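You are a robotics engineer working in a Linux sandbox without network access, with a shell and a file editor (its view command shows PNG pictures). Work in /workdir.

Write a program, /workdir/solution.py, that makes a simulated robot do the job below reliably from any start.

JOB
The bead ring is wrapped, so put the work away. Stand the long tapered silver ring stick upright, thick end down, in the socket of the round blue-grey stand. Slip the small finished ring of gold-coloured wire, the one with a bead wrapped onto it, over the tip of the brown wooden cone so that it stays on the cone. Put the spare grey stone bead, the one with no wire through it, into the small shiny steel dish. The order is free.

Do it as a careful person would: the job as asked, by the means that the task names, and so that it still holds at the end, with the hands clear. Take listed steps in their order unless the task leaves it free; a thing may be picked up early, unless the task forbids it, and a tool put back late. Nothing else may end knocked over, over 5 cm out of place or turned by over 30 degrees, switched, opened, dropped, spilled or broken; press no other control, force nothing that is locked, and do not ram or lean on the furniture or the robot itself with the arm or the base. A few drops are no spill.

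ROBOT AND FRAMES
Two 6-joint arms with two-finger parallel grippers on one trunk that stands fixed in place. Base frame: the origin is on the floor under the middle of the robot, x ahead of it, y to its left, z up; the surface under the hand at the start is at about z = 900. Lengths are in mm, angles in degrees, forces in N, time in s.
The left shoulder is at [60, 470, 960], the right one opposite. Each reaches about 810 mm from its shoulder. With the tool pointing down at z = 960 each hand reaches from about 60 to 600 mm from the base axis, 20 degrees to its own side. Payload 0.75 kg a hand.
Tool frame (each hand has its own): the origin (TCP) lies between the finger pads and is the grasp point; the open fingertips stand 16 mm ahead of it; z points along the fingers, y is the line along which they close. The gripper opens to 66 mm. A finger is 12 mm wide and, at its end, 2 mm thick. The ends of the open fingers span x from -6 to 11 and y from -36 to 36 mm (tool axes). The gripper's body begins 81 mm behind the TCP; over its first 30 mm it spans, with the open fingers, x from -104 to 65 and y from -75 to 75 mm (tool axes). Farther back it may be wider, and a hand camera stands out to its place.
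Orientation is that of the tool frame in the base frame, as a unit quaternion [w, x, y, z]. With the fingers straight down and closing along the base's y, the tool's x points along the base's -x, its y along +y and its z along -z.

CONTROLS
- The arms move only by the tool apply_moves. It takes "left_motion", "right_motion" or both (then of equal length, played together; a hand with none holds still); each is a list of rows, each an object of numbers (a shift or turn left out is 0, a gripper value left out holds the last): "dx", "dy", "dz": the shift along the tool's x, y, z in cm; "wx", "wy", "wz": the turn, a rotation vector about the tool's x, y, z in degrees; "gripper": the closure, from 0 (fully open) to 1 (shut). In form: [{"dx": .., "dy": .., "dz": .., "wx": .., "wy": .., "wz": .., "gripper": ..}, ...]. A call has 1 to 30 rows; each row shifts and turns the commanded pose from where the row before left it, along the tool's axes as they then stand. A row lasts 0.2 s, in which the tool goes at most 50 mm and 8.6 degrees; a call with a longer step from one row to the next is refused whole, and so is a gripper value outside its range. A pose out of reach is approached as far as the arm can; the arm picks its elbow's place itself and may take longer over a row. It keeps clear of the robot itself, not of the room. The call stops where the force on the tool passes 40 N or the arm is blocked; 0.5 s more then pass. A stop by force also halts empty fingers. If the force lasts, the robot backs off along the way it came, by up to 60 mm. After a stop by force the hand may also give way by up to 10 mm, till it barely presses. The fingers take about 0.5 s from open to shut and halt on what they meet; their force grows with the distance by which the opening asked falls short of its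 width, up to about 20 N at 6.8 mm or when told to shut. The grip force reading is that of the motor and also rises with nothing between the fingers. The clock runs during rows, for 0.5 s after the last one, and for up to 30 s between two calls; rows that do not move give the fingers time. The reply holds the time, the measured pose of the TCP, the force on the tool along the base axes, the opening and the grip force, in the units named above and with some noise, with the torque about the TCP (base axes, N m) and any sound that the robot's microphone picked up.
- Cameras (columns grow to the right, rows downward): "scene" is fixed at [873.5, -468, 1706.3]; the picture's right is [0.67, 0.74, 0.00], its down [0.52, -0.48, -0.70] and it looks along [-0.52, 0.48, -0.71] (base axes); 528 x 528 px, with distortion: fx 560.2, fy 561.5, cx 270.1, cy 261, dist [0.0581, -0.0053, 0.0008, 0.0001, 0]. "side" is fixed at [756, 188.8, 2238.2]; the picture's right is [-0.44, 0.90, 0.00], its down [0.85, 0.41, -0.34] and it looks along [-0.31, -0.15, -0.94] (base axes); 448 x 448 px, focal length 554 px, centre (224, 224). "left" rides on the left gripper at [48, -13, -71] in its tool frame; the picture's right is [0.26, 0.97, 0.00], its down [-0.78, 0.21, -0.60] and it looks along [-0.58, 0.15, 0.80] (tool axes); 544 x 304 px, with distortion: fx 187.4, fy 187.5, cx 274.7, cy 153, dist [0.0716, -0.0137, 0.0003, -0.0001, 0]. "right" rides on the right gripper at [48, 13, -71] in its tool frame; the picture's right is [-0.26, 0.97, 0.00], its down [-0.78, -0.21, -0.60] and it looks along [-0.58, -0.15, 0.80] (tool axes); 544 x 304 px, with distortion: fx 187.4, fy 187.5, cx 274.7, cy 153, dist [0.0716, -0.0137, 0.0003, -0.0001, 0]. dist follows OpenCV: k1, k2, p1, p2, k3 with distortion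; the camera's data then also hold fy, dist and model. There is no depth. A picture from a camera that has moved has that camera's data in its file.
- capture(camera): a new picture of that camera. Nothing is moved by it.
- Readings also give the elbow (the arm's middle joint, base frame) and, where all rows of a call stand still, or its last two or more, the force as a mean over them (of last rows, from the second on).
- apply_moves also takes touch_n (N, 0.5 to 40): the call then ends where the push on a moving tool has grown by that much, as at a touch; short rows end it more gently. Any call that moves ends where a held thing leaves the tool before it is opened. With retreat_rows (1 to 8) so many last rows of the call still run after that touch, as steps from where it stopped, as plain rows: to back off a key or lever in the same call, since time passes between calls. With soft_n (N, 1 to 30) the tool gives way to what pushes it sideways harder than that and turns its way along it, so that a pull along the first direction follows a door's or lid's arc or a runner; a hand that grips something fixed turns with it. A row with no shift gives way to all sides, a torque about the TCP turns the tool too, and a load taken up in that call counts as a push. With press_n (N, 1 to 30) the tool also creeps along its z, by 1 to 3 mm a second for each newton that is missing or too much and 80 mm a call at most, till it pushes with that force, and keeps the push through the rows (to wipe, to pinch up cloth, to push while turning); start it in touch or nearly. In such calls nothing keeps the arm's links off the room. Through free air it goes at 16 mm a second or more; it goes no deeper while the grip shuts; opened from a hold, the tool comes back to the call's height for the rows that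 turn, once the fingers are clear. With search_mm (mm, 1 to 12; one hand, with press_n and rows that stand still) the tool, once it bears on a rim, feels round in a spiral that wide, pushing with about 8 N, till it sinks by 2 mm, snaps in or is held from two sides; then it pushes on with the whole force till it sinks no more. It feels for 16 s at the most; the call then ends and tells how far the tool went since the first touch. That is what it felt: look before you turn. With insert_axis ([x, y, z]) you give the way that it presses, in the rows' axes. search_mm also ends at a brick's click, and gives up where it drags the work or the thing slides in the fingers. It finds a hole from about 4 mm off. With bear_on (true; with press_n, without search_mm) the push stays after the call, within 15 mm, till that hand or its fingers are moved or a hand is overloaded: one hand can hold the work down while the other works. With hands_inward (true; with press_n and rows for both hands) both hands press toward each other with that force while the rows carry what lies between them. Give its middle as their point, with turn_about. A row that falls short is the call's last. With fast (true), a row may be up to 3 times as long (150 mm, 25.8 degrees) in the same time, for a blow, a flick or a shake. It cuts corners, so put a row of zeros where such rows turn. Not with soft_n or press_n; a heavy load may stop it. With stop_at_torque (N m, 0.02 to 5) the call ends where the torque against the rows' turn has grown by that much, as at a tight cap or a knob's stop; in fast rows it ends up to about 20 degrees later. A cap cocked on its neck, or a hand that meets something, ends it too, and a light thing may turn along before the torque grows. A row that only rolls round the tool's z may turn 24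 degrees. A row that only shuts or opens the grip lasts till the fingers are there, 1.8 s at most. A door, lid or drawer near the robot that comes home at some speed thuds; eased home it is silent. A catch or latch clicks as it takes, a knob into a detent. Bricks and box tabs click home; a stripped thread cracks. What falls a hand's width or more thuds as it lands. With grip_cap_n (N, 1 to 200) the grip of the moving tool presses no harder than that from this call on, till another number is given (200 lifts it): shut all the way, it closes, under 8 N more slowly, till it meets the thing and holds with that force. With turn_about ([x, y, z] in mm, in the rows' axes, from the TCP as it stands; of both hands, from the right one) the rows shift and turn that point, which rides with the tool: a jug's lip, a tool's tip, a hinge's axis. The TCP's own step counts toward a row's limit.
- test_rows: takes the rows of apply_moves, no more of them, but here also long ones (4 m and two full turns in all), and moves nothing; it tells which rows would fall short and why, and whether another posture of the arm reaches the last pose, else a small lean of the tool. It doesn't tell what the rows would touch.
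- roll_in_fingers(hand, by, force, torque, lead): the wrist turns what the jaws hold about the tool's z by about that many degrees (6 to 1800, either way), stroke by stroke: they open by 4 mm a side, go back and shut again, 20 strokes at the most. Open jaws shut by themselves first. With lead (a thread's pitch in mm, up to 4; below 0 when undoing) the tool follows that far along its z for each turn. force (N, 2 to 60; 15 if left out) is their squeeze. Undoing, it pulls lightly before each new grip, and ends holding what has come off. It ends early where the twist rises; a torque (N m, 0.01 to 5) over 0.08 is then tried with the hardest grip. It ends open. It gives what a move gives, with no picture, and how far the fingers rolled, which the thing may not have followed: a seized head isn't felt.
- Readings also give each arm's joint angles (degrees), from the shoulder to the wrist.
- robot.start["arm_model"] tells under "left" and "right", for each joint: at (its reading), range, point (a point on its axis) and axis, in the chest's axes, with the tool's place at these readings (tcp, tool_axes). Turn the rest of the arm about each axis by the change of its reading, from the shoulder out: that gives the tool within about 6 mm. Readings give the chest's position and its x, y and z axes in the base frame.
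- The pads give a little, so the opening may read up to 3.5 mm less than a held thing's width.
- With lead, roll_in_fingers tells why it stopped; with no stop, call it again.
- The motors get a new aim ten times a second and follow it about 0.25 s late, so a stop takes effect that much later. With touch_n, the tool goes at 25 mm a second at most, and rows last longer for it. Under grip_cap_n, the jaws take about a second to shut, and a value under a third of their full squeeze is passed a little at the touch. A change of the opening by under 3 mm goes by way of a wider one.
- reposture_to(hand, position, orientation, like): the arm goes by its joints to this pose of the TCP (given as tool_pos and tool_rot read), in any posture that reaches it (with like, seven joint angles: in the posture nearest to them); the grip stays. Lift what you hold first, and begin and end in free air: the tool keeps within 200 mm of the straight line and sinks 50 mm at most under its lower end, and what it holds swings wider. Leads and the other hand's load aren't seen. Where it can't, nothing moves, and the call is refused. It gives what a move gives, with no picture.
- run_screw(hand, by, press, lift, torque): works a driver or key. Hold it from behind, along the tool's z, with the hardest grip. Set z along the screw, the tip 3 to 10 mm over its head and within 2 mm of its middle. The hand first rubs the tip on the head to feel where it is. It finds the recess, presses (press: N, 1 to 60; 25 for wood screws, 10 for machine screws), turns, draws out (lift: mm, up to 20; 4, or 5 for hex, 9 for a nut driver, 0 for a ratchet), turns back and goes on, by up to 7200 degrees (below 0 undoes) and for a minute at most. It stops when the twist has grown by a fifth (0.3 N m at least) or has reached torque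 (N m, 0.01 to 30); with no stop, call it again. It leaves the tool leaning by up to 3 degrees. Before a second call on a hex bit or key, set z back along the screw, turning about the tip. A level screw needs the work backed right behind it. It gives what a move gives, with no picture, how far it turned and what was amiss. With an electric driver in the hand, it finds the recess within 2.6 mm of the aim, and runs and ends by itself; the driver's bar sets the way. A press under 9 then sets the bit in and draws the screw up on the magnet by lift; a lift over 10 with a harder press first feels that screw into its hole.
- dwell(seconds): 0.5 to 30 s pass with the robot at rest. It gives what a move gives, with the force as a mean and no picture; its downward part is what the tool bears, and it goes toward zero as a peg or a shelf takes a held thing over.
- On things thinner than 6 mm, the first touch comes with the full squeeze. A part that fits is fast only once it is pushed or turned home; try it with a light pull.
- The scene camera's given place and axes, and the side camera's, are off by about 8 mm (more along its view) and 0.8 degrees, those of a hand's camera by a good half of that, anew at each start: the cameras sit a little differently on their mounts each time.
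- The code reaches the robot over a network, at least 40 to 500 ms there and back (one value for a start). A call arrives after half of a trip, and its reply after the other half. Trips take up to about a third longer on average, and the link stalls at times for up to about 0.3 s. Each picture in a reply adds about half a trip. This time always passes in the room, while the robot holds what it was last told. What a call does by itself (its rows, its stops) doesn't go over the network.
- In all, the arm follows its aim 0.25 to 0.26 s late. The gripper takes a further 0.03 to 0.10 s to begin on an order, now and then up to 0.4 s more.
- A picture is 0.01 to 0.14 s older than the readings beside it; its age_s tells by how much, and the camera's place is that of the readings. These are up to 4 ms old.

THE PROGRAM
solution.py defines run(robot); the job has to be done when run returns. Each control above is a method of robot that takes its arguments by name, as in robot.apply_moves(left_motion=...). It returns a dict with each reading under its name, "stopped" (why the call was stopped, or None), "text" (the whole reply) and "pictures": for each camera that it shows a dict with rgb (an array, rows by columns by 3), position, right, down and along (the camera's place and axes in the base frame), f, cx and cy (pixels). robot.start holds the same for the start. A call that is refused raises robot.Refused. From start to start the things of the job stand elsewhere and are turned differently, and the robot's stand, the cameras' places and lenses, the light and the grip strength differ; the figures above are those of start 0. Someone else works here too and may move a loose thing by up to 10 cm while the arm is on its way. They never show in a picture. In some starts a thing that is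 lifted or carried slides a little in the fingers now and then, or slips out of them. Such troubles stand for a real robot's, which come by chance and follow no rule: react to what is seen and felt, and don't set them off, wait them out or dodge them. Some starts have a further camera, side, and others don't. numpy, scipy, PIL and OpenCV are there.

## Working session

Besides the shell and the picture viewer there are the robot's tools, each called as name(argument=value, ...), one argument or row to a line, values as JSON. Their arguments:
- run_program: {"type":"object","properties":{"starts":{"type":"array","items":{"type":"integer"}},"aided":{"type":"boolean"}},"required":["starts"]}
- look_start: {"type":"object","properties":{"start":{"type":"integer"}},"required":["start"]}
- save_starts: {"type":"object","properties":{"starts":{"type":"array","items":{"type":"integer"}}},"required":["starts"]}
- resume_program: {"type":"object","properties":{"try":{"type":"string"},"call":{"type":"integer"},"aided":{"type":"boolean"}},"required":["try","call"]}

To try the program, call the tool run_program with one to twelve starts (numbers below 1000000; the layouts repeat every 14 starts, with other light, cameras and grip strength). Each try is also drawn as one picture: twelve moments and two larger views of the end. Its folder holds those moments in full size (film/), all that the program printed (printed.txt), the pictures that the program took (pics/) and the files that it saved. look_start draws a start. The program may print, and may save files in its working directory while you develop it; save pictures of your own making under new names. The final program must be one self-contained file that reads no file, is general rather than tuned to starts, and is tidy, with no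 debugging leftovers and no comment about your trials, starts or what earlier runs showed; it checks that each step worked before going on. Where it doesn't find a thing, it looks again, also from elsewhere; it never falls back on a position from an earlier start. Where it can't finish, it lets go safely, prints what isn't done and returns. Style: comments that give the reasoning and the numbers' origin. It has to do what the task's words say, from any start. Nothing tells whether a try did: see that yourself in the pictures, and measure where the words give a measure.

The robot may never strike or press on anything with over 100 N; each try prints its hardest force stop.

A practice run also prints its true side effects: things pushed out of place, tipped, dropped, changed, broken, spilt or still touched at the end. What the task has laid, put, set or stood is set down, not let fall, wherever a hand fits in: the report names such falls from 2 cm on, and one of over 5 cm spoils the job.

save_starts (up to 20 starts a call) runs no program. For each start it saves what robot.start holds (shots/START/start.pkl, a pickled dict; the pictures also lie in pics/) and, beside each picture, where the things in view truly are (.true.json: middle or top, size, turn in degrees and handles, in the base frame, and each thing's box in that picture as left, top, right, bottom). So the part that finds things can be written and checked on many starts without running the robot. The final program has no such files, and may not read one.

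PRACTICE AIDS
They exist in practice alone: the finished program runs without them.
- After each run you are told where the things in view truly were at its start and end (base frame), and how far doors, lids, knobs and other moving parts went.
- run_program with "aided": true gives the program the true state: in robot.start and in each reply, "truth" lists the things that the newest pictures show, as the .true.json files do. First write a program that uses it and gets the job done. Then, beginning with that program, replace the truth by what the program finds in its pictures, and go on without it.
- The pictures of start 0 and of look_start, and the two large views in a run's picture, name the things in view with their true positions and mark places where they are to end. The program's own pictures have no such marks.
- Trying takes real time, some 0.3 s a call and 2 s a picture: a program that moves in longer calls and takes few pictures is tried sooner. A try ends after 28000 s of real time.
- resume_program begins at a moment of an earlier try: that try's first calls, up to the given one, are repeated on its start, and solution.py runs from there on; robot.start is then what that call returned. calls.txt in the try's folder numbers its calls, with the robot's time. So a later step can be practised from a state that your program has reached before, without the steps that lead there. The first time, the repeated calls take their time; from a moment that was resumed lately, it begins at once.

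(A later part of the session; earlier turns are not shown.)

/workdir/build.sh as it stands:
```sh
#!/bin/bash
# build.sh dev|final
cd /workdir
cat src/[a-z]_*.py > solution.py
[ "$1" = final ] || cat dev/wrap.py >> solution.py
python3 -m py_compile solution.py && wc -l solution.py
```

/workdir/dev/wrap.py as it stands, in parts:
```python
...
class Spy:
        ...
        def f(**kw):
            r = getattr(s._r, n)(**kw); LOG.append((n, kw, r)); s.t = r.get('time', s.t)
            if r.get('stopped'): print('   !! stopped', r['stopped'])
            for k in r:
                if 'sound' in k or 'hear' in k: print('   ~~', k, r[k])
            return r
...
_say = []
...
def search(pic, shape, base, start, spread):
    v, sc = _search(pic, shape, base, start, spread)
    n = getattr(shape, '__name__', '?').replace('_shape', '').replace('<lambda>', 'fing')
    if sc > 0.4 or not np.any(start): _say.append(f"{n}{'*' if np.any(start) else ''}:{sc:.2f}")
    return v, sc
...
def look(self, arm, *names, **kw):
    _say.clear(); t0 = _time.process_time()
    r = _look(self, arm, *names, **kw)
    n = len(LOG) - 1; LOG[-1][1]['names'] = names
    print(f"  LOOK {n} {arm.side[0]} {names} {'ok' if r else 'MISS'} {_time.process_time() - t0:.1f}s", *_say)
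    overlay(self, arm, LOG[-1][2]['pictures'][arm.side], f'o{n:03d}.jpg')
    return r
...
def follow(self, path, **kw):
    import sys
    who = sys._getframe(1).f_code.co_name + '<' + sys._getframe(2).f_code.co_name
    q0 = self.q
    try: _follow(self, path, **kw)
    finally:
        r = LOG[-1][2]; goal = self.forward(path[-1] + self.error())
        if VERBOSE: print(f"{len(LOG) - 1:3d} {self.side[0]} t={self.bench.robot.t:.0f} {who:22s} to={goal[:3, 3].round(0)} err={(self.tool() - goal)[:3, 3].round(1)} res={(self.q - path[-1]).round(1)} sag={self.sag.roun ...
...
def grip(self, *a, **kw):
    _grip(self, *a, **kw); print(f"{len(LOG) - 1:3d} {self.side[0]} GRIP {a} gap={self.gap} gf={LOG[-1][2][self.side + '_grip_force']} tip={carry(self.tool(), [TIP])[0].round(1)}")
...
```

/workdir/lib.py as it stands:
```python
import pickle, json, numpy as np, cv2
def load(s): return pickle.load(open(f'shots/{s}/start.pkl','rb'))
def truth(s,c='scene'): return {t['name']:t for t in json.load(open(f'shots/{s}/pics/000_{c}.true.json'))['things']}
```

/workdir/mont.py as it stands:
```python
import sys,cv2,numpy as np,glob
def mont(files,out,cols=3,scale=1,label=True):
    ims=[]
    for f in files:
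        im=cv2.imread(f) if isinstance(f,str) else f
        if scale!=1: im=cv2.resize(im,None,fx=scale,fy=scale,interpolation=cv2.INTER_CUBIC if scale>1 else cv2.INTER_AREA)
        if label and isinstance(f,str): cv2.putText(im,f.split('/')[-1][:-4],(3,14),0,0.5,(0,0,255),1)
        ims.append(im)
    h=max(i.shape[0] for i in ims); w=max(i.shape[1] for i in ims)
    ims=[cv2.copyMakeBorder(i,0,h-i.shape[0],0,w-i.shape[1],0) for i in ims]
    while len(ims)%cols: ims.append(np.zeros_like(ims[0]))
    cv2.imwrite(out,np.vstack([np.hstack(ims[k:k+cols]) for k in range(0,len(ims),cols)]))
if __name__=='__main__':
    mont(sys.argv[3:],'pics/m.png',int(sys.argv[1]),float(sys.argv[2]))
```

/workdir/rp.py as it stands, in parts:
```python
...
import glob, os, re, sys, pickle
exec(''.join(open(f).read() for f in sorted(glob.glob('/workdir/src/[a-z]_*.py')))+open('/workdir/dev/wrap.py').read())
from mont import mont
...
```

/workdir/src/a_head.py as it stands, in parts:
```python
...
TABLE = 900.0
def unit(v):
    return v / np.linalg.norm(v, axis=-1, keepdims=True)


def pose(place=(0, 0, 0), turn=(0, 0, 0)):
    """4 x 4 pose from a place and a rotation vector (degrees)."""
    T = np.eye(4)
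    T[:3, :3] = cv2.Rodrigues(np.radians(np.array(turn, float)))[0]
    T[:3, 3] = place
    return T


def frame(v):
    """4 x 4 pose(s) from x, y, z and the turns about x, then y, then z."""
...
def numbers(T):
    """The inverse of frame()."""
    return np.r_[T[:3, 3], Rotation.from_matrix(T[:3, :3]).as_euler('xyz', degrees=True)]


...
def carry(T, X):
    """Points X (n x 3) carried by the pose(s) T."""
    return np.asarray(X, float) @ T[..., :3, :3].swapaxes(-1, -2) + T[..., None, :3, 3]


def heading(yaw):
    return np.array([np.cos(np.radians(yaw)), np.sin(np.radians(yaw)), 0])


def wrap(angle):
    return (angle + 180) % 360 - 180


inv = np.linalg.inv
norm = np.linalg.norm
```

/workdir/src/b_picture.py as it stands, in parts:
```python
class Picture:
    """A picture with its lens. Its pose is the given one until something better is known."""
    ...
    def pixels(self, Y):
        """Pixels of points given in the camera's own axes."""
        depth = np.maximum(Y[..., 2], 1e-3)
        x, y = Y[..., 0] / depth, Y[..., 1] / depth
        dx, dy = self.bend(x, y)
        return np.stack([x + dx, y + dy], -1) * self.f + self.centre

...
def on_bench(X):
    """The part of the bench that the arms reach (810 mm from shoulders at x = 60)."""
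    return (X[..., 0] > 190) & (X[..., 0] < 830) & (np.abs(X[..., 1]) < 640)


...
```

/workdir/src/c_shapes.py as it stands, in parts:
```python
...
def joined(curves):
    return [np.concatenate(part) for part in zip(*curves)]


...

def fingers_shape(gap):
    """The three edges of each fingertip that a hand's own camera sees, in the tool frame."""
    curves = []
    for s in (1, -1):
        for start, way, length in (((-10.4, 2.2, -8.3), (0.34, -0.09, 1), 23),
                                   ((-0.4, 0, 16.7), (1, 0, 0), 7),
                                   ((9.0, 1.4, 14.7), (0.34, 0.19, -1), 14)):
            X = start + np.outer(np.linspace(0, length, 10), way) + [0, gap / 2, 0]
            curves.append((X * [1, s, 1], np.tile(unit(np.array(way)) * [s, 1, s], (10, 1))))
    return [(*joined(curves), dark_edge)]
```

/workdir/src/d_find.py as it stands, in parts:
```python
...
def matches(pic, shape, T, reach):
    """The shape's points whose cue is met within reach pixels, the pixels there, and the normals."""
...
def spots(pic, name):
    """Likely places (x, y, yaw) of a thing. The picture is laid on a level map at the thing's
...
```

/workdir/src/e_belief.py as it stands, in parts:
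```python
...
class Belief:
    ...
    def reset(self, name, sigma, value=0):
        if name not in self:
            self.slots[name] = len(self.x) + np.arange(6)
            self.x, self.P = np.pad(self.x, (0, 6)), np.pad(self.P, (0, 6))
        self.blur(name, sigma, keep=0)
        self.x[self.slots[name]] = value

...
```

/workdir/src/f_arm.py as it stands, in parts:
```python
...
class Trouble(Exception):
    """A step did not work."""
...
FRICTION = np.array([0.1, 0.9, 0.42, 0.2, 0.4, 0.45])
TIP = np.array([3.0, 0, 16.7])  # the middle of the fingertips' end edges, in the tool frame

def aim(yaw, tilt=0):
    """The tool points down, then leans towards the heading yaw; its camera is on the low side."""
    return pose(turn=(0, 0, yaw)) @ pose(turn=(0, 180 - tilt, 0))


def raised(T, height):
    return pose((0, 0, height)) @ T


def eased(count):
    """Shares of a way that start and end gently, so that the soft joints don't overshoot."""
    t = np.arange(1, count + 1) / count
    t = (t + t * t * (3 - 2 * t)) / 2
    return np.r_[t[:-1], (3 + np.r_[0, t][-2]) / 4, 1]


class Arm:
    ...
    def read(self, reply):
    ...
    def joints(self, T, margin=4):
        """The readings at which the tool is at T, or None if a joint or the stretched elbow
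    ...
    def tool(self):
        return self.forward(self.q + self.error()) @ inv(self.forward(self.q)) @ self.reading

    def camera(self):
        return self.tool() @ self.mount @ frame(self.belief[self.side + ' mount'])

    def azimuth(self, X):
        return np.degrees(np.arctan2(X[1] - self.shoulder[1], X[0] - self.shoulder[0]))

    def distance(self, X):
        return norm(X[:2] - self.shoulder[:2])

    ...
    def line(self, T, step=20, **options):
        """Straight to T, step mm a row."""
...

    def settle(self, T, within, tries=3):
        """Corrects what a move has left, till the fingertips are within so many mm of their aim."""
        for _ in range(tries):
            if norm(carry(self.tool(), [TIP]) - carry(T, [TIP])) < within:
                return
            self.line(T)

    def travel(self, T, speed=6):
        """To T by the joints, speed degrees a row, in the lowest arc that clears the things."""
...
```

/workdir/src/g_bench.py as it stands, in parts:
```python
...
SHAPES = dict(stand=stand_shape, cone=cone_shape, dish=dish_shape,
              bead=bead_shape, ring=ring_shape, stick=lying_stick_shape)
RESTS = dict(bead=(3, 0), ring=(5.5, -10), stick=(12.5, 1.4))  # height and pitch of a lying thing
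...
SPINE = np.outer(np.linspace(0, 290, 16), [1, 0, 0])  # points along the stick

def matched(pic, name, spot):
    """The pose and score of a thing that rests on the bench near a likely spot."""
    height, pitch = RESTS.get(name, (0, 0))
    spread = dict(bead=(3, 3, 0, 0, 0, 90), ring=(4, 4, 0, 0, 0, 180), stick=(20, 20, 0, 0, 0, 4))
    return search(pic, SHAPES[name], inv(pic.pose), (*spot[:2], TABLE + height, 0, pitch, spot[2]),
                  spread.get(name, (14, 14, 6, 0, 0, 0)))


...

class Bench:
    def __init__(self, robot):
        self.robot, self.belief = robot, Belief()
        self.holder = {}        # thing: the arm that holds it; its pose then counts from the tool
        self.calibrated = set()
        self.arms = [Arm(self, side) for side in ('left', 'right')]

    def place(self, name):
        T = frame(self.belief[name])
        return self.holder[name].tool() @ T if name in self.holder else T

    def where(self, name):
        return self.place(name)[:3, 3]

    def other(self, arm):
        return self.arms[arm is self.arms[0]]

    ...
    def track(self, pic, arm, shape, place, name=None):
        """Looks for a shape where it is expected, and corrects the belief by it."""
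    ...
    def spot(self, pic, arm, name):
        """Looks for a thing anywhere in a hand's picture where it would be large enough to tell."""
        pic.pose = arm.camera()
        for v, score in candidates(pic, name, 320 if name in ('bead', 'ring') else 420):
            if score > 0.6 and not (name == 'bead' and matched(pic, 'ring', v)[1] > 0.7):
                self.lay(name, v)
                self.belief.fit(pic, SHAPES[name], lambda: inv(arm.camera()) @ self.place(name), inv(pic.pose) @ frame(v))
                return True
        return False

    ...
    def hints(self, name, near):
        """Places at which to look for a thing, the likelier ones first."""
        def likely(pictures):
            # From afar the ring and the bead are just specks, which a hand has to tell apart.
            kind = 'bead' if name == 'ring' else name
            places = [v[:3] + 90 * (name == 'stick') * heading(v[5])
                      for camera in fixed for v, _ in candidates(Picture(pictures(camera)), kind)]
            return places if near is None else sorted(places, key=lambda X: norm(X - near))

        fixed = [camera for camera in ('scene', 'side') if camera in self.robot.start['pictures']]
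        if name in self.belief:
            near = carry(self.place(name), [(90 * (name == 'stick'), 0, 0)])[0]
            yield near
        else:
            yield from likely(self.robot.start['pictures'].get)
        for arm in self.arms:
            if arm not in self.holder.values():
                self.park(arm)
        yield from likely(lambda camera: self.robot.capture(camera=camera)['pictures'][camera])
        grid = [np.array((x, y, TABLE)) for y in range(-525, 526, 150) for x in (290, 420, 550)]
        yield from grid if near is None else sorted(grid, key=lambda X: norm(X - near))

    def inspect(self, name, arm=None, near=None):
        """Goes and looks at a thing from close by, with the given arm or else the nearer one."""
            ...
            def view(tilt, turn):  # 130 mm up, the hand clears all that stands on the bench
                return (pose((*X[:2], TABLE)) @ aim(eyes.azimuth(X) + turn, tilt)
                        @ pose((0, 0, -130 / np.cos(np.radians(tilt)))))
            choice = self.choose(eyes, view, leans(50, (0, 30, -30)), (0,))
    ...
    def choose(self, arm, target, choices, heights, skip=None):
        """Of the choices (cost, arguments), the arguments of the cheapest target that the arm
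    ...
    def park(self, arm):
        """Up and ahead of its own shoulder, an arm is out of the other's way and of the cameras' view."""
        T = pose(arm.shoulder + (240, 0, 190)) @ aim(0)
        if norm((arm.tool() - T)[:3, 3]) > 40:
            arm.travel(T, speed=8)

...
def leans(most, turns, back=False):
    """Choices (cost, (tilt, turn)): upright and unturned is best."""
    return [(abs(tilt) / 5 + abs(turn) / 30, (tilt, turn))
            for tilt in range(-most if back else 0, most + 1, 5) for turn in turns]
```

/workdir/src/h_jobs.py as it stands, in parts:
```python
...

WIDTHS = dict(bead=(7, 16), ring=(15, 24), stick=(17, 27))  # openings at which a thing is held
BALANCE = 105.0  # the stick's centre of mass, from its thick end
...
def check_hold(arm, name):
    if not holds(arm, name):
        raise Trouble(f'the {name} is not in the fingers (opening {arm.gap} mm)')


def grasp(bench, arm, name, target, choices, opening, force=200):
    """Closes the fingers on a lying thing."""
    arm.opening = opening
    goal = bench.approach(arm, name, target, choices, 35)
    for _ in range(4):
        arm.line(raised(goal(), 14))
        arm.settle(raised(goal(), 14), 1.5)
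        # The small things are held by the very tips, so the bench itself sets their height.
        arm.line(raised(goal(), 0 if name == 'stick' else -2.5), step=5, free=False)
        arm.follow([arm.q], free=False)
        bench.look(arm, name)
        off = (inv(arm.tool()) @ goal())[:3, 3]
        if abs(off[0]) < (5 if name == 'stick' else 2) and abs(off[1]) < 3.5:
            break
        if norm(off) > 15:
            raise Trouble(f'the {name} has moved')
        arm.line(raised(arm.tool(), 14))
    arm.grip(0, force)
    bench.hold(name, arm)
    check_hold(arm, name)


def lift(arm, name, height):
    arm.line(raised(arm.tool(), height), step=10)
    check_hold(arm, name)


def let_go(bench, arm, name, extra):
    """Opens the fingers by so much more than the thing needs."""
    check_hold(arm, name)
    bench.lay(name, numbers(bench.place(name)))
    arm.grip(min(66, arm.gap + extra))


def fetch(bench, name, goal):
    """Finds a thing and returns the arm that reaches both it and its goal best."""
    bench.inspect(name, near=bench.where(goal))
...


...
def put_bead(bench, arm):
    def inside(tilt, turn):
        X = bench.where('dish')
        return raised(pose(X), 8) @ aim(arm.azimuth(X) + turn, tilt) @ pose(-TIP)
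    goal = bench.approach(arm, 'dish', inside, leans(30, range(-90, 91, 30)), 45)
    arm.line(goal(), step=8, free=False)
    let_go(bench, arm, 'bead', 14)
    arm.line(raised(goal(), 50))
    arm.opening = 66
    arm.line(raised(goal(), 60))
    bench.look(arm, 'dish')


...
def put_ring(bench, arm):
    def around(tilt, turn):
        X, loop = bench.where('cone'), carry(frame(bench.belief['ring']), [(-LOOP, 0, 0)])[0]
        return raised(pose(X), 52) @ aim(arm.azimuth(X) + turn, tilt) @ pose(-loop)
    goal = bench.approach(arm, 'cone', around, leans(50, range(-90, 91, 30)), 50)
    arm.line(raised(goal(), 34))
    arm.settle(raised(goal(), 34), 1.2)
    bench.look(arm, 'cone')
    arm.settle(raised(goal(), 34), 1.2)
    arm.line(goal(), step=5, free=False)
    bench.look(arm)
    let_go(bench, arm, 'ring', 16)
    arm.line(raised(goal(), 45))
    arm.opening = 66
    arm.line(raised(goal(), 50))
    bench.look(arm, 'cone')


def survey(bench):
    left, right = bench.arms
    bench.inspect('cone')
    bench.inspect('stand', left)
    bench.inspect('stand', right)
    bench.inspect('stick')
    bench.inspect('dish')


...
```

View /workdir/pics/m.png

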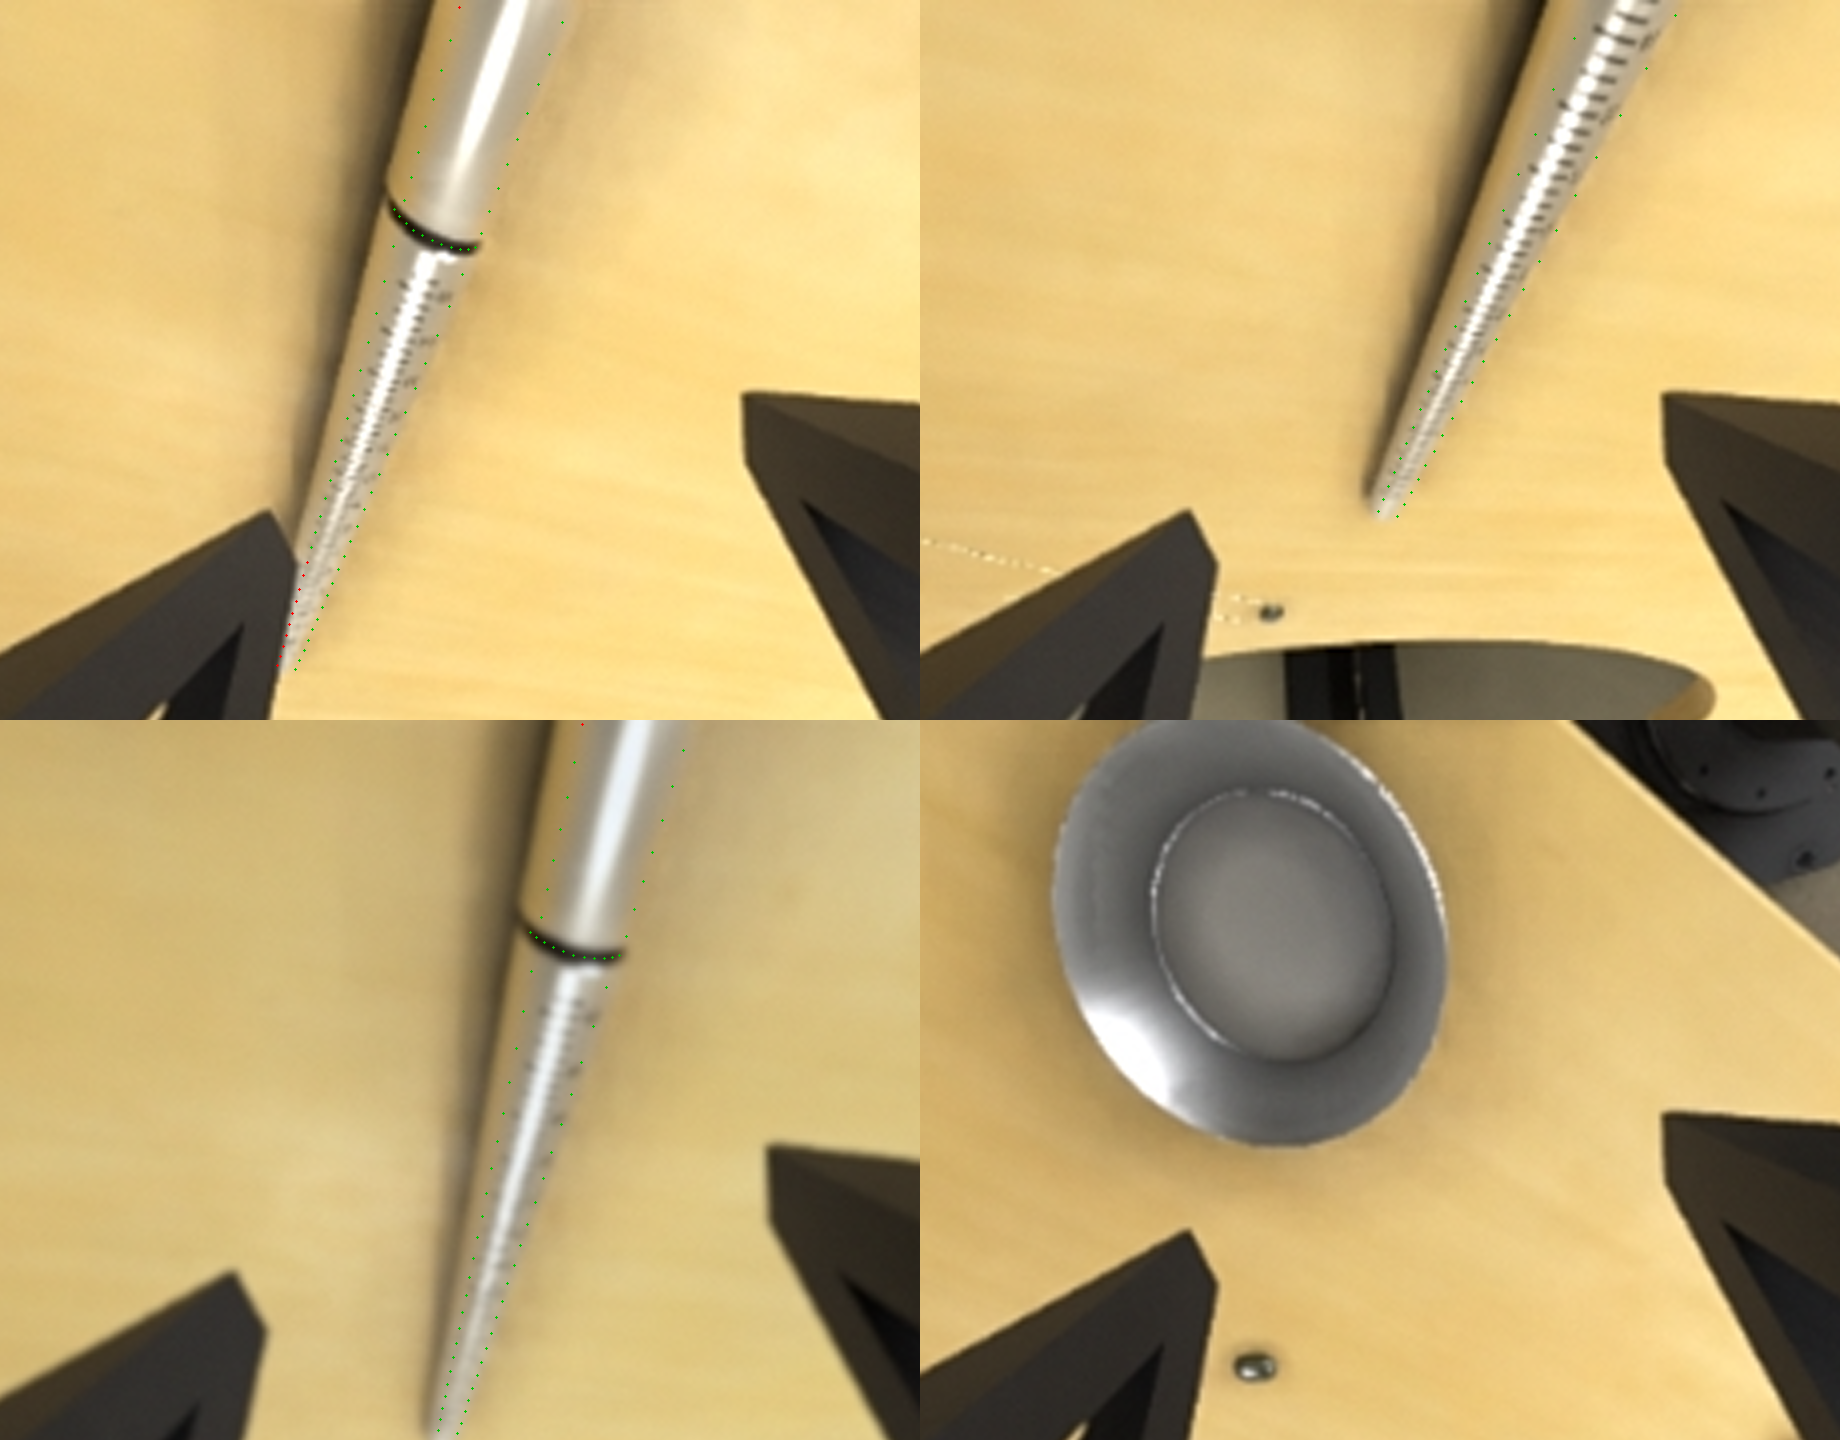

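```bash
cd /workdir; python3 - <<'E'
s=open('src/g_bench.py').read()
old=s[s.index("def matched("):s.index("class Bench:")]
new='''def matched(pic, name, x, y, yaw=0):
    """The pose and score of a thing that rests on the bench near a likely spot."""
    height, pitch = RESTS.get(name, (0, 0))
    # Part of the stick may be hidden, so its line is found first, and then the groove along it.
    spreads = dict(bead=[(3, 3, 0, 0, 0, 90)], ring=[(4, 4, 0, 0, 0, 180)],
                   stick=[(10, 18, 0, 0, 0, 4), (110, 1.5, 0, 0, 0, 0.5)])
    for spread in spreads.get(name, [(14, 14, 6, 0, 0, 0)]):
        level = pose((x, y, TABLE), (0, 0, yaw))
        v, score = search(pic, SHAPES[name], inv(pic.pose) @ level, (0, 0, height, 0, pitch, 0), spread)
        x, y, _, _, _, yaw = v = numbers(level @ frame(v))
    return v, score


def candidates(pic, name, within=np.inf):
    """Poses, best first, of what looks like the thing no farther than within mm from the camera."""
    found = [matched(pic, name, *spot) for spot in spots(pic, name)
             if norm(pic.pose[:3, 3] - (*spot[:2], TABLE)) < within]
    found = sorted((f for f in found if f[1] > 0.55), key=lambda f: -f[1])
    # The stand's foot makes a grey circle as large as the dish.
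    return [v for v, score in found if name != 'dish' or matched(pic, 'stand', *v[:2])[1] < score - 0.2]


'''
s=s.replace(old,new)
s=s.replace('''        for v, score in candidates(pic, name, 320 if name in ('bead', 'ring') else 420):
            if score > 0.6 and not (name == 'bead' and matched(pic, 'ring', v)[1] > 0.7):''','''        for v in candidates(pic, name, 320 if name in ('bead', 'ring') else 420):
            if name != 'bead' or matched(pic, 'ring', *v[:2])[1] < 0.62:''')
s=s.replace("v[:3] + 90 * (name","v[:3] + 60 * (name").replace("[(90 * (name","[(60 * (name")
s=s.replace("for v, _ in candidates(Picture","for v in candidates(Picture")
s=s.replace("@ pose((0, 0, -130 / np.cos(np.radians(tilt)))))","@ pose((15, 0, -130 / np.cos(np.radians(tilt)) - tilt / 3)))")
open('src/g_bench.py','w').write(s)

s=open('src/f_arm.py').read()
s=s.replace('''        """Corrects what a move has left, till the fingertips are within so many mm of their aim."""
        for _ in range(tries):
            if norm(carry(self.tool(), [TIP]) - carry(T, [TIP])) < within:''','''        """Corrects what a move has left, till that point of the tool is within so many mm of its
        aim. Height matters less, and the shoulder's friction makes it the hardest to set."""
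        for _ in range(tries):
            if norm((carry(self.tool(), [point]) - carry(T, [point])) * (1, 1, 0.2)) < within:''')
s=s.replace("def settle(self, T, within, tries=3):","def settle(self, T, within, point=TIP, tries=3):")
open('src/f_arm.py','w').write(s)

s=open('src/h_jobs.py').read()
s=s.replace("bead=(7, 16)","bead=(3, 16)").replace("else -2.5)","else -4)")
s=s.replace('''    arm.line(raised(goal(), 45))
    arm.opening = 66
    arm.line(raised(goal(), 50))
    bench.look(arm, 'cone')
''','''    arm.line(raised(arm.tool(), 45))
    arm.grip(66)
    bench.look(arm, 'cone')
    bench.inspect('cone', arm)
''')
s=s.replace('''    arm.line(raised(goal(), 50))
    arm.opening = 66
    arm.line(raised(goal(), 60))
    bench.look(arm, 'dish')
''','''    arm.line(raised(arm.tool(), 45))
    arm.grip(66)
    bench.look(arm, 'dish')
    bench.inspect('dish', arm)
''')
old=s[s.index("def survey(bench):"):]
new='''def stick_grip(bench, along):
    """The target for a grip so many mm from the stick's thick end."""
    def across(tilt, turn):
        X = carry(bench.place('stick'), [(along, 0, 0)])[0]
        return pose(X) @ aim(bench.belief['stick'][5] + turn, tilt) @ pose((-TIP[0], 0, -10))
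    return across


def draw_near(bench, arm):
    """Draws the stick by its handle to where the hand reaches its balance point from above."""
    choices = [(cost + half / 30, (tilt, half)) for cost, (tilt, _) in leans(40, (0,), True) for half in (0, 180)]
    yaw, wanted = bench.belief['stick'][5], raised(stick_grip(bench, BALANCE)(0, 0), 75)
    ends = carry(bench.place('stick'), SPINE)
    grasp(bench, arm, 'stick', stick_grip(bench, 35), choices, 52)
    start, ways = raised(arm.tool(), 8), []
    for angle in range(0, 360, 15):
        for length in range(20, 320, 15):
            shift = length * heading(yaw + angle)
            if (on_bench(ends + shift - (55, 0, 0)).all() and arm.joints(pose(shift) @ wanted, 16) is not None
                    and arm.joints(pose(shift) @ start, 11) is not None):
                room = bench.room(arm, np.array([pose(t * shift) @ start for t in eased(10)]), 'stick')
                ways.append((length + 2 * abs(shift @ heading(yaw + 90)) + 20 * max(20 - room, 0), angle, shift))
                break
    if ways:
        arm.line(start, step=5)
        arm.line(pose(min(ways)[2]) @ start, step=15)
        arm.line(pose(min(ways)[2]) @ raised(start, -8), step=4, free=False)
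    let_go(bench, arm, 'stick', 28)
    arm.line(raised(arm.tool(), 35))


def take_stick(bench):
    arm = fetch(bench, 'stick', 'stand')
    balanced, upright = stick_grip(bench, BALANCE), [(0, (0, 0))]
    if not bench.choose(arm, balanced, upright, (0, 60), 'stick'):
        draw_near(bench, arm)
        bench.look(arm, 'stick')
    grasp(bench, arm, 'stick', balanced, upright, 50)
    lift(arm, 'stick', 50)
    bench.look(arm, 'stick')


def put_stick(bench, arm):
    eyes = bench.other(arm)

    def upright(turn):
        """The stick stands plumb with its thick end in the mouth of the socket."""
        X, held = bench.where('stand'), frame(bench.belief['stick'])
        R = aim(arm.azimuth(X) + turn, 90)
        lean = np.cross((R @ held)[:3, 0], (0, 0, 1))
        return raised(pose(X), 60) @ pose(turn=np.degrees(np.arcsin(norm(lean))) * unit(lean + 1e-12)) @ R @ pose(-held[:3, 3])

    def view(turn):
        X, yaw = bench.where('stand'), eyes.azimuth(bench.where('stand')) + turn
        return raised(pose(X - 110 * heading(yaw)), 140) @ aim(yaw, 45)

    def offset():
        return bench.where('stick') - bench.where('stand') - (0, 0, 60)

    choice = bench.choose(arm, upright, [(abs(turn) / 10, (turn,)) for turn in range(-40, 41, 10)], (35, -50), 'stand')
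    if choice is None:
        raise Trouble('the stand is out of reach')
    arm.travel(raised(upright(*choice), 35), speed=4)
    check_hold(arm, 'stick')
    eyes.opening = 66
    for turn in (-25, 25):
        eyes.travel(view(turn))
        bench.look(eyes, 'stand', 'stick')
        print('   offset', offset(), 'axis', bench.place('stick')[:3, 0] * 57.3, 'held', bench.belief['stick'])
    for attempt in range(12):
        T = raised(upright(*choice), 7)
        arm.line(T, step=8)
        arm.settle(T, 0.6, bench.belief['stick'][:3], 4)
        print('   offset before look', offset())
        eyes.travel(view(25 if attempt % 2 else -25))
        bench.look(eyes, 'stand', 'stick')
        print('   offset', offset(), 'axis', bench.place('stick')[:3, 0] * 57.3, 'held', bench.belief['stick'])
        if norm(offset()[:2]) > 1.0:
            continue
        down = np.degrees((offset()[2] + 8) / arm.distance(bench.where('stand')))
        arm.follow(arm.q + np.outer(eased(4), (0, down, 0, 0, 0, 0)), free=False)
        print('   PECK offset before look', offset())
        bench.look(eyes, 'stand', 'stick')
        print('   PECK offset', offset(), 'axis', bench.place('stick')[:3, 0] * 57.3, 'held', bench.belief['stick'])
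        if offset()[2] < -3.5:
            break
        arm.follow(arm.q - np.outer(eased(4), (0, down, 0, 0, 0, 0)), free=False)
    else:
        raise Trouble('the stick does not go into the socket')
    arm.line(raised(upright(*choice), -50), step=4, free=False)
    arm.follow([arm.q], free=False)
    bench.look(eyes, 'stand', 'stick')
    print('   DOWN offset', offset(), 'axis', bench.place('stick')[:3, 0] * 57.3, 'held', bench.belief['stick'])
    arm.grip(66)
    standing = numbers(bench.place('stick'))
    del bench.holder['stick']
    bench.belief.reset('stick', 0, standing)
    arm.line(raised(arm.tool() @ pose((0, 0, -70)), 20))
    bench.look(eyes, 'stand')
    eyes.line(eyes.tool() @ pose((0, 0, -50)))


def survey(bench):
    left, right = bench.arms
    bench.inspect('cone')
    bench.inspect('stand', left)
    bench.inspect('stand', right)
    bench.inspect('stick')
    bench.inspect('dish')


def run(robot):
    bench = Bench(robot)
    survey(bench)
    for name, take, put in (('bead', take_bead, put_bead), ('ring', take_ring, put_ring), ('stick', take_stick, put_stick)):
        try:
            take(bench)
            put(bench, bench.holder[name])
        except Trouble as why:
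            print('TROUBLE', why)
            return
    for arm in bench.arms:
        bench.park(arm)
'''
s=s.replace(old,new)
open('src/h_jobs.py','w').write(s)
s=open('dev/wrap.py').read()
s=s.replace("if np.any(start) else ''}","if np.any(start) or np.max(spread) == 14 else ''}").replace("if sc > 0.4 or not np.any(start):","if sc > 0.4 or not (np.any(start) or np.max(spread) == 14):")
open('dev/wrap.py','w').write(s)
E
./build.sh dev; python3 rp.py 008_start4 | cut -c1-250;  python3 rp.py 008_start1 | cut -c1-250
```

```text
1191 solution.py
  LOOK 3 l ('cone',) ok 1.4s fing:0.96 [m3 d5.0 n54 r0.71] stand*:0.66 [m0 d2.3 n38 r0.18] cone*:0.67 [m0 d0.6 n64 r0.22] dish*:0.47
  LOOK 5 l ('stand',) ok 1.2s stand:0.83 [m5 d28.6 n86 r0.36] cone:0.82 [m4 d3.5 n68 r0.24] dish*:0.79 dish*:0.55 stand*:0.84
  LOOK 8 r ('stand',) ok 1.0s fing:0.98 [m4 d9.0 n59 r0.72] stand:0.79 [m2 d7.6 n86 r0.20] cone:0.92 [m1 d7.9 n85 r0.27] dish*:0.67 stand*:0.82
  LOOK 10 r ('stick',) ok 1.4s lying_stick*:0.45 lying_stick*:0.71 [m0 d0.6 n62 r0.76]
  LOOK 12 r ('stick',) ok 0.5s lying_stick:0.61 [m5 d3.9 n33 r0.80]
  LOOK 17 r ('stick',) MISS 1.8s lying_stick:0.00
  LOOK 19 r ('stick',) MISS 1.7s lying_stick:0.00
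  LOOK 21 r ('stick',) MISS 1.9s lying_stick:0.00
  LOOK 23 r ('stick',) ok 0.5s dish*:0.43 lying_stick:0.72 [m1 d4.3 n62 r0.64]
  LOOK 25 r ('stick',) MISS 2.0s lying_stick:0.44
  LOOK 27 r ('stick',) MISS 2.2s lying_stick:0.26
  LOOK 29 r ('stick',) ok 1.3s stand:0.46 [m0 d1.0 n53 r0.24] dish*:0.93 stand*:0.41 [m0 d0.3 n64 r0.32] lying_stick:0.70 [m3 d3.4 n69 r0.45]
  LOOK 31 r ('dish',) ok 0.9s stand:0.21 stand*:0.46 dish:0.89 [m0 d0.3 n70 r0.34]
  LOOK 33 r ('bead',) ok 1.3s stand:0.36 bead*:0.78 [m0 d0.7 n46 r0.63]
  LOOK 35 r ('bead',) ok 0.4s bead:0.61 [m1 d1.0 n39 r0.70]
  LOOK 39 r ('bead',) ok 1.2s bead:0.39 bead*:0.61 ring*:0.41 [m0 d1.0 n41 r0.57]
  LOOK 43 r ('dish',) ok 0.6s stand:0.47 [m1 d2.0 n52 r0.36] dish:0.71 [m0 d0.8 n53 r0.46]
  LOOK 48 r ('dish',) ok 1.0s stand:0.10 dish:0.91 [m0 d0.7 n72 r0.43]
  LOOK 51 l ('ring',) ok 1.6s stand:0.26 cone:0.81 [m0 d0.7 n75 r0.23] ring*:0.78 ring*:0.40 [m0 d0.4 n50 r0.49]
  LOOK 53 l ('ring',) ok 0.4s ring:0.70 [m1 d1.6 n54 r0.55]
  LOOK 58 l ('ring',) ok 0.4s ring:0.59 [m1 d0.5 n43 r0.46]
  LOOK 61 l ('ring',) ok 0.5s ring:0.57 [NO d0.0 n11 r0.74] [m0 d7.6 n34 r0.59]
  LOOK 63 l ('cone',) ok 0.6s stand:0.59 [m0 d1.6 n39 r0.28] cone:0.55 [m0 d0.3 n47 r0.36]
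  LOOK 65 l ('cone',) ok 1.1s stand:0.44 cone:0.62 [m0 d0.5 n54 r0.34]
  LOOK 68 l () ok 0.3s cone:0.55 [m0 d0.3 n50 r0.27]
  LOOK 3 l ('cone',) ok 1.3s fing:0.91 [m2 d3.9 n54 r0.73] stand*:0.66 [m1 d4.2 n56 r0.26] cone*:0.81 [m0 d0.7 n67 r0.28] dish*:0.42
  LOOK 5 l ('stand',) ok 1.0s stand:0.87 [m0 d3.8 n91 r0.27] cone:0.87 [m0 d0.5 n76 r0.19] dish*:0.67 stand*:0.91
  LOOK 8 r ('stand',) ok 1.2s fing:0.93 [m3 d5.3 n56 r0.83] stand:0.68 [m1 d8.4 n79 r0.41] cone:0.82 [m1 d5.8 n81 r0.27] dish*:0.77 stand*:0.68
  LOOK 10 r ('stick',) ok 2.0s lying_stick*:0.78 lying_stick*:0.78 lying_stick*:0.44 lying_stick*:0.45 lying_stick*:0.41 [m0 d0.8 n61 r0.71]
  LOOK 12 r ('dish',) ok 0.7s dish*:0.86 [m0 d1.0 n64 r0.34]
  LOOK 14 r ('bead',) ok 0.8s dish:0.79 [m1 d0.8 n71 r0.52] bead*:0.73 [m1 d0.2 n48 r0.64]
  LOOK 16 r ('bead',) ok 0.9s dish:0.02 bead:0.72 [m2 d2.2 n48 r0.76]
  LOOK 20 r ('bead',) ok 1.0s dish:0.00 bead:0.52 [m1 d1.0 n42 r0.71]
  LOOK 26 l ('ring',) ok 2.1s stand:0.38 cone:0.85 [m0 d1.2 n70 r0.26] ring*:0.87 [m0 d0.3 n53 r0.42]
  LOOK 29 l ('ring',) ok 0.4s ring:0.74 [m0 d1.2 n48 r0.62]
  LOOK 33 l ('ring',) ok 0.3s ring:0.56 [m2 d1.7 n35 r0.55]
  LOOK 36 l ('ring',) ok 0.4s ring:0.66 [m4 d2.2 n38 r0.47]
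  LOOK 39 l ('cone',) ok 0.6s stand:0.81 [m0 d1.5 n62 r0.30] cone:0.68 [m1 d0.8 n52 r0.32]
  LOOK 44 l ('cone',) ok 0.8s stand:0.88 [m0 d0.2 n70 r0.28] cone:0.63 [m0 d0.1 n56 r0.38]
  LOOK 48 l () ok 0.8s stand:0.43 stand*:0.45 cone:0.77 [m0 d0.2 n69 r0.22]
```

```bash
cd /workdir; cat > t7.py <<'E'
from rp import *
import lib
out=[];ms=[]
for s in range(40):
    d=lib.load(s)
    class R: start=d
    b=Bench(R())
    for a in b.arms:
        pic=Picture(d['pictures'][a.side]); sh=lambda e:fingers_shape(a.gap)
        _say.clear()
        ok=b.track(pic,a,sh,a.tool)
        if not ok: print(s,a.side,_say); continue
        T=inv(a.camera())@a.tool(); X,uv,nn=matches(pic,sh,T,2.5); r=((uv-pic.pixels(carry(T,X)))*nn).sum(-1)
        X0=fingers_shape(a.gap)[0][0]; idx=np.array([norm(X0-x,axis=1).argmin() for x in X])
        full=np.full(60,np.nan); full[idx]=r
        out.append((a.side,full)); ms.append(np.r_[a.side=='left',b.belief[a.side+' mount']])
for side in ('left','right'):
    A=np.array([f for s,f in out if s==side]); print(side); print(np.nanmean(A,0).reshape(6,10)); print('sd of mean',np.nanstd(np.nanmean(A,1)))
ms=np.array(ms)
for k in (1,0): print(ms[ms[:,0]==k].mean(0),ms[ms[:,0]==k].std(0))
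E
python3 t7.py
```

```text
Traceback (most recent call last):
  File "/workdir/t7.py", line 10, in <module>
    _say.clear()
    ^^^^
NameError: name '_say' is not defined
```

```bash
cd /workdir; sed -i 's/^from rp import \*/from rp import *\nfrom rp import _say/' t7.py; python3 t7.py
```

```text
left
[[-0.61 -0.64 -0.68 -0.64 -0.7  -0.68 -0.75 -0.72 -0.66 -0.65]
 [-0.49 -0.42 -0.48 -0.48 -0.48 -0.5  -0.46 -0.45 -0.45 -0.47]
 [-0.14 -0.34 -0.5  -0.66 -0.82 -1.04 -1.29 -1.45 -1.64 -1.85]
 [-0.68 -0.68 -0.7  -0.65 -0.62 -0.55 -0.58 -0.49 -0.66 -0.57]
 [-0.49 -0.48 -0.49 -0.46 -0.56 -0.58 -0.64 -0.67 -0.69 -0.69]
 [ 0.03 -0.05 -0.28 -0.36 -0.43 -0.61 -0.72 -0.96 -0.86 -1.06]]
sd of mean 0.30619220112763246
right
[[-0.59 -0.59 -0.57 -0.57 -0.57 -0.58 -0.55 -0.56 -0.55 -0.54]
 [-0.4  -0.4  -0.44 -0.41 -0.41 -0.43 -0.44 -0.47 -0.53 -0.52]
 [ 0.12  0.05 -0.06 -0.24 -0.4  -0.55 -0.7  -0.92 -1.05 -1.16]
 [-0.74 -0.78 -0.74 -0.65 -0.67 -0.64 -0.68 -0.59 -0.58 -0.72]
 [-0.46 -0.45 -0.49 -0.47 -0.48 -0.5  -0.45 -0.46 -0.47 -0.38]
 [-0.07 -0.26 -0.51 -0.68 -0.87 -1.09 -1.33 -1.49 -1.69 -1.86]]
sd of mean 0.20337023749501054
[ 1.   -0.29 -0.06 -1.4  -0.08  0.01 -0.06] [0.   2.39 3.   5.71 0.13 0.11 0.24]
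[ 0.   -0.19  0.07 -1.04 -0.1  -0.03  0.19] [0.   2.6  3.16 5.41 0.13 0.12 0.25]
```

```bash
cd /workdir; cat > t8.py <<'E'
from rp import *
import lib
from scipy.optimize import least_squares
data=[]
for s in range(40):
    d=lib.load(s)
    class R: start=d
    b=Bench(R())
    for a in b.arms:
        pic=Picture(d['pictures'][a.side]); sh=lambda e:fingers_shape(a.gap)
        b.track(pic,a,sh,a.tool)
        T=inv(a.camera())@a.tool(); X,uv,nn=matches(pic,sh,T,3)
        X0=fingers_shape(a.gap)[0][0]; idx=np.array([norm(X0-x,axis=1).argmin() for x in X])
        data.append((pic,T,idx,uv,nn,a.gap))
p0=np.array([(-10.4,2.2,-8.3,-2.6,0.13,14.7),(-0.4,0,16.7,6.6,0,16.7),(9,1.4,14.7,13.8,4.06,0.7)])
def pts(p,gap):
    p=p.reshape(3,6); t=np.linspace(0,1,10)[:,None]
    return np.vstack([(e[:3]+t*(e[3:]-e[:3])+[0,gap/2,0])*[1,s,1] for s in (1,-1) for e in p])
def f(p):
    return np.concatenate([((uv-pic.pixels(carry(T,pts(p,g)[idx])))*nn).sum(-1) for pic,T,idx,uv,nn,g in data]+[(p-p0.ravel())*1.0])
r=least_squares(f,p0.ravel(),loss='soft_l1',f_scale=.4); print(r.x.reshape(3,6), np.std(r.fun), np.std(f(p0.ravel())))
E
python3 t8.py
```

```text
[[-10.     2.32  -8.38  -2.1    0.24  14.6 ]
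 [ -0.4    0.1   16.3    6.61   0.26  16.65]
 [  8.88   1.82  14.74  12.36   6.97   0.68]] 0.36566296954594774 0.5358057339876259
```

```bash
cd /workdir; python3 - <<'E'
s=open('src/c_shapes.py').read()
old=s[s.index("def fingers_shape"):]
new='''def fingers_shape(gap):
    """The three edges of each fingertip that a hand's own camera sees, in the tool frame."""
    edges = np.array([((-10, 2.3, -8.4), (-2.1, 0.25, 14.6)), ((-0.4, 0.15, 16.4), (6.6, 0.2, 16.5)),
                      ((8.9, 1.8, 14.7), (12.4, 7.0, 0.7))]) + (0, gap / 2, 0)
    return [(*joined((np.linspace(a, b, 10) * (1, s, 1), np.tile(unit(b - a) * (s, 1, s), (10, 1)))
                     for s in (1, -1) for a, b in edges), dark_edge)]
'''
s=s.replace(old,new)
open('src/c_shapes.py','w').write(s)
E
sed -i 's/TIP = np.array(\[3.0, 0, 16.7\])/TIP = np.array([3.0, 0, 16.5])/' src/f_arm.py; python3 t7.py; ./build.sh dev
```

```text
left
[[-0.29 -0.34 -0.3  -0.21 -0.27 -0.27 -0.33 -0.3  -0.18 -0.19]
 [-0.2  -0.17 -0.21 -0.14 -0.2  -0.2  -0.16 -0.17 -0.14 -0.17]
 [-0.02 -0.08 -0.13 -0.11 -0.25 -0.34 -0.38 -0.47 -0.56 -0.61]
 [-0.36 -0.33 -0.33 -0.25 -0.3  -0.25 -0.21 -0.19 -0.15 -0.22]
 [-0.07 -0.19 -0.25 -0.15 -0.21 -0.26 -0.3  -0.29 -0.35 -0.36]
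 [ 0.15 -0.    0.1   0.03 -0.14 -0.2  -0.25 -0.24 -0.47 -0.41]]
sd of mean 0.26287477413393145
right
[[-0.29 -0.23 -0.27 -0.22 -0.2  -0.2  -0.21 -0.15 -0.16 -0.16]
 [-0.15 -0.16 -0.17 -0.14 -0.17 -0.16 -0.18 -0.19 -0.22 -0.21]
 [ 0.22  0.15  0.05 -0.01 -0.13 -0.12 -0.19 -0.41 -0.48 -0.53]
 [-0.34 -0.34 -0.35 -0.31 -0.31 -0.24 -0.25 -0.22 -0.15 -0.29]
 [-0.18 -0.22 -0.18 -0.16 -0.18 -0.21 -0.15 -0.19 -0.19 -0.12]
 [-0.   -0.05 -0.12 -0.16 -0.24 -0.3  -0.42 -0.48 -0.52 -0.64]]
sd of mean 0.13257450216470762
[ 1.   -0.13 -0.02 -1.31 -0.06  0.02 -0.11] [0.   2.31 2.94 5.5  0.13 0.1  0.22]
[ 0.   -0.2   0.15 -1.45 -0.09 -0.05  0.19] [0.   2.6  3.15 5.47 0.13 0.11 0.23]
1186 solution.py
```

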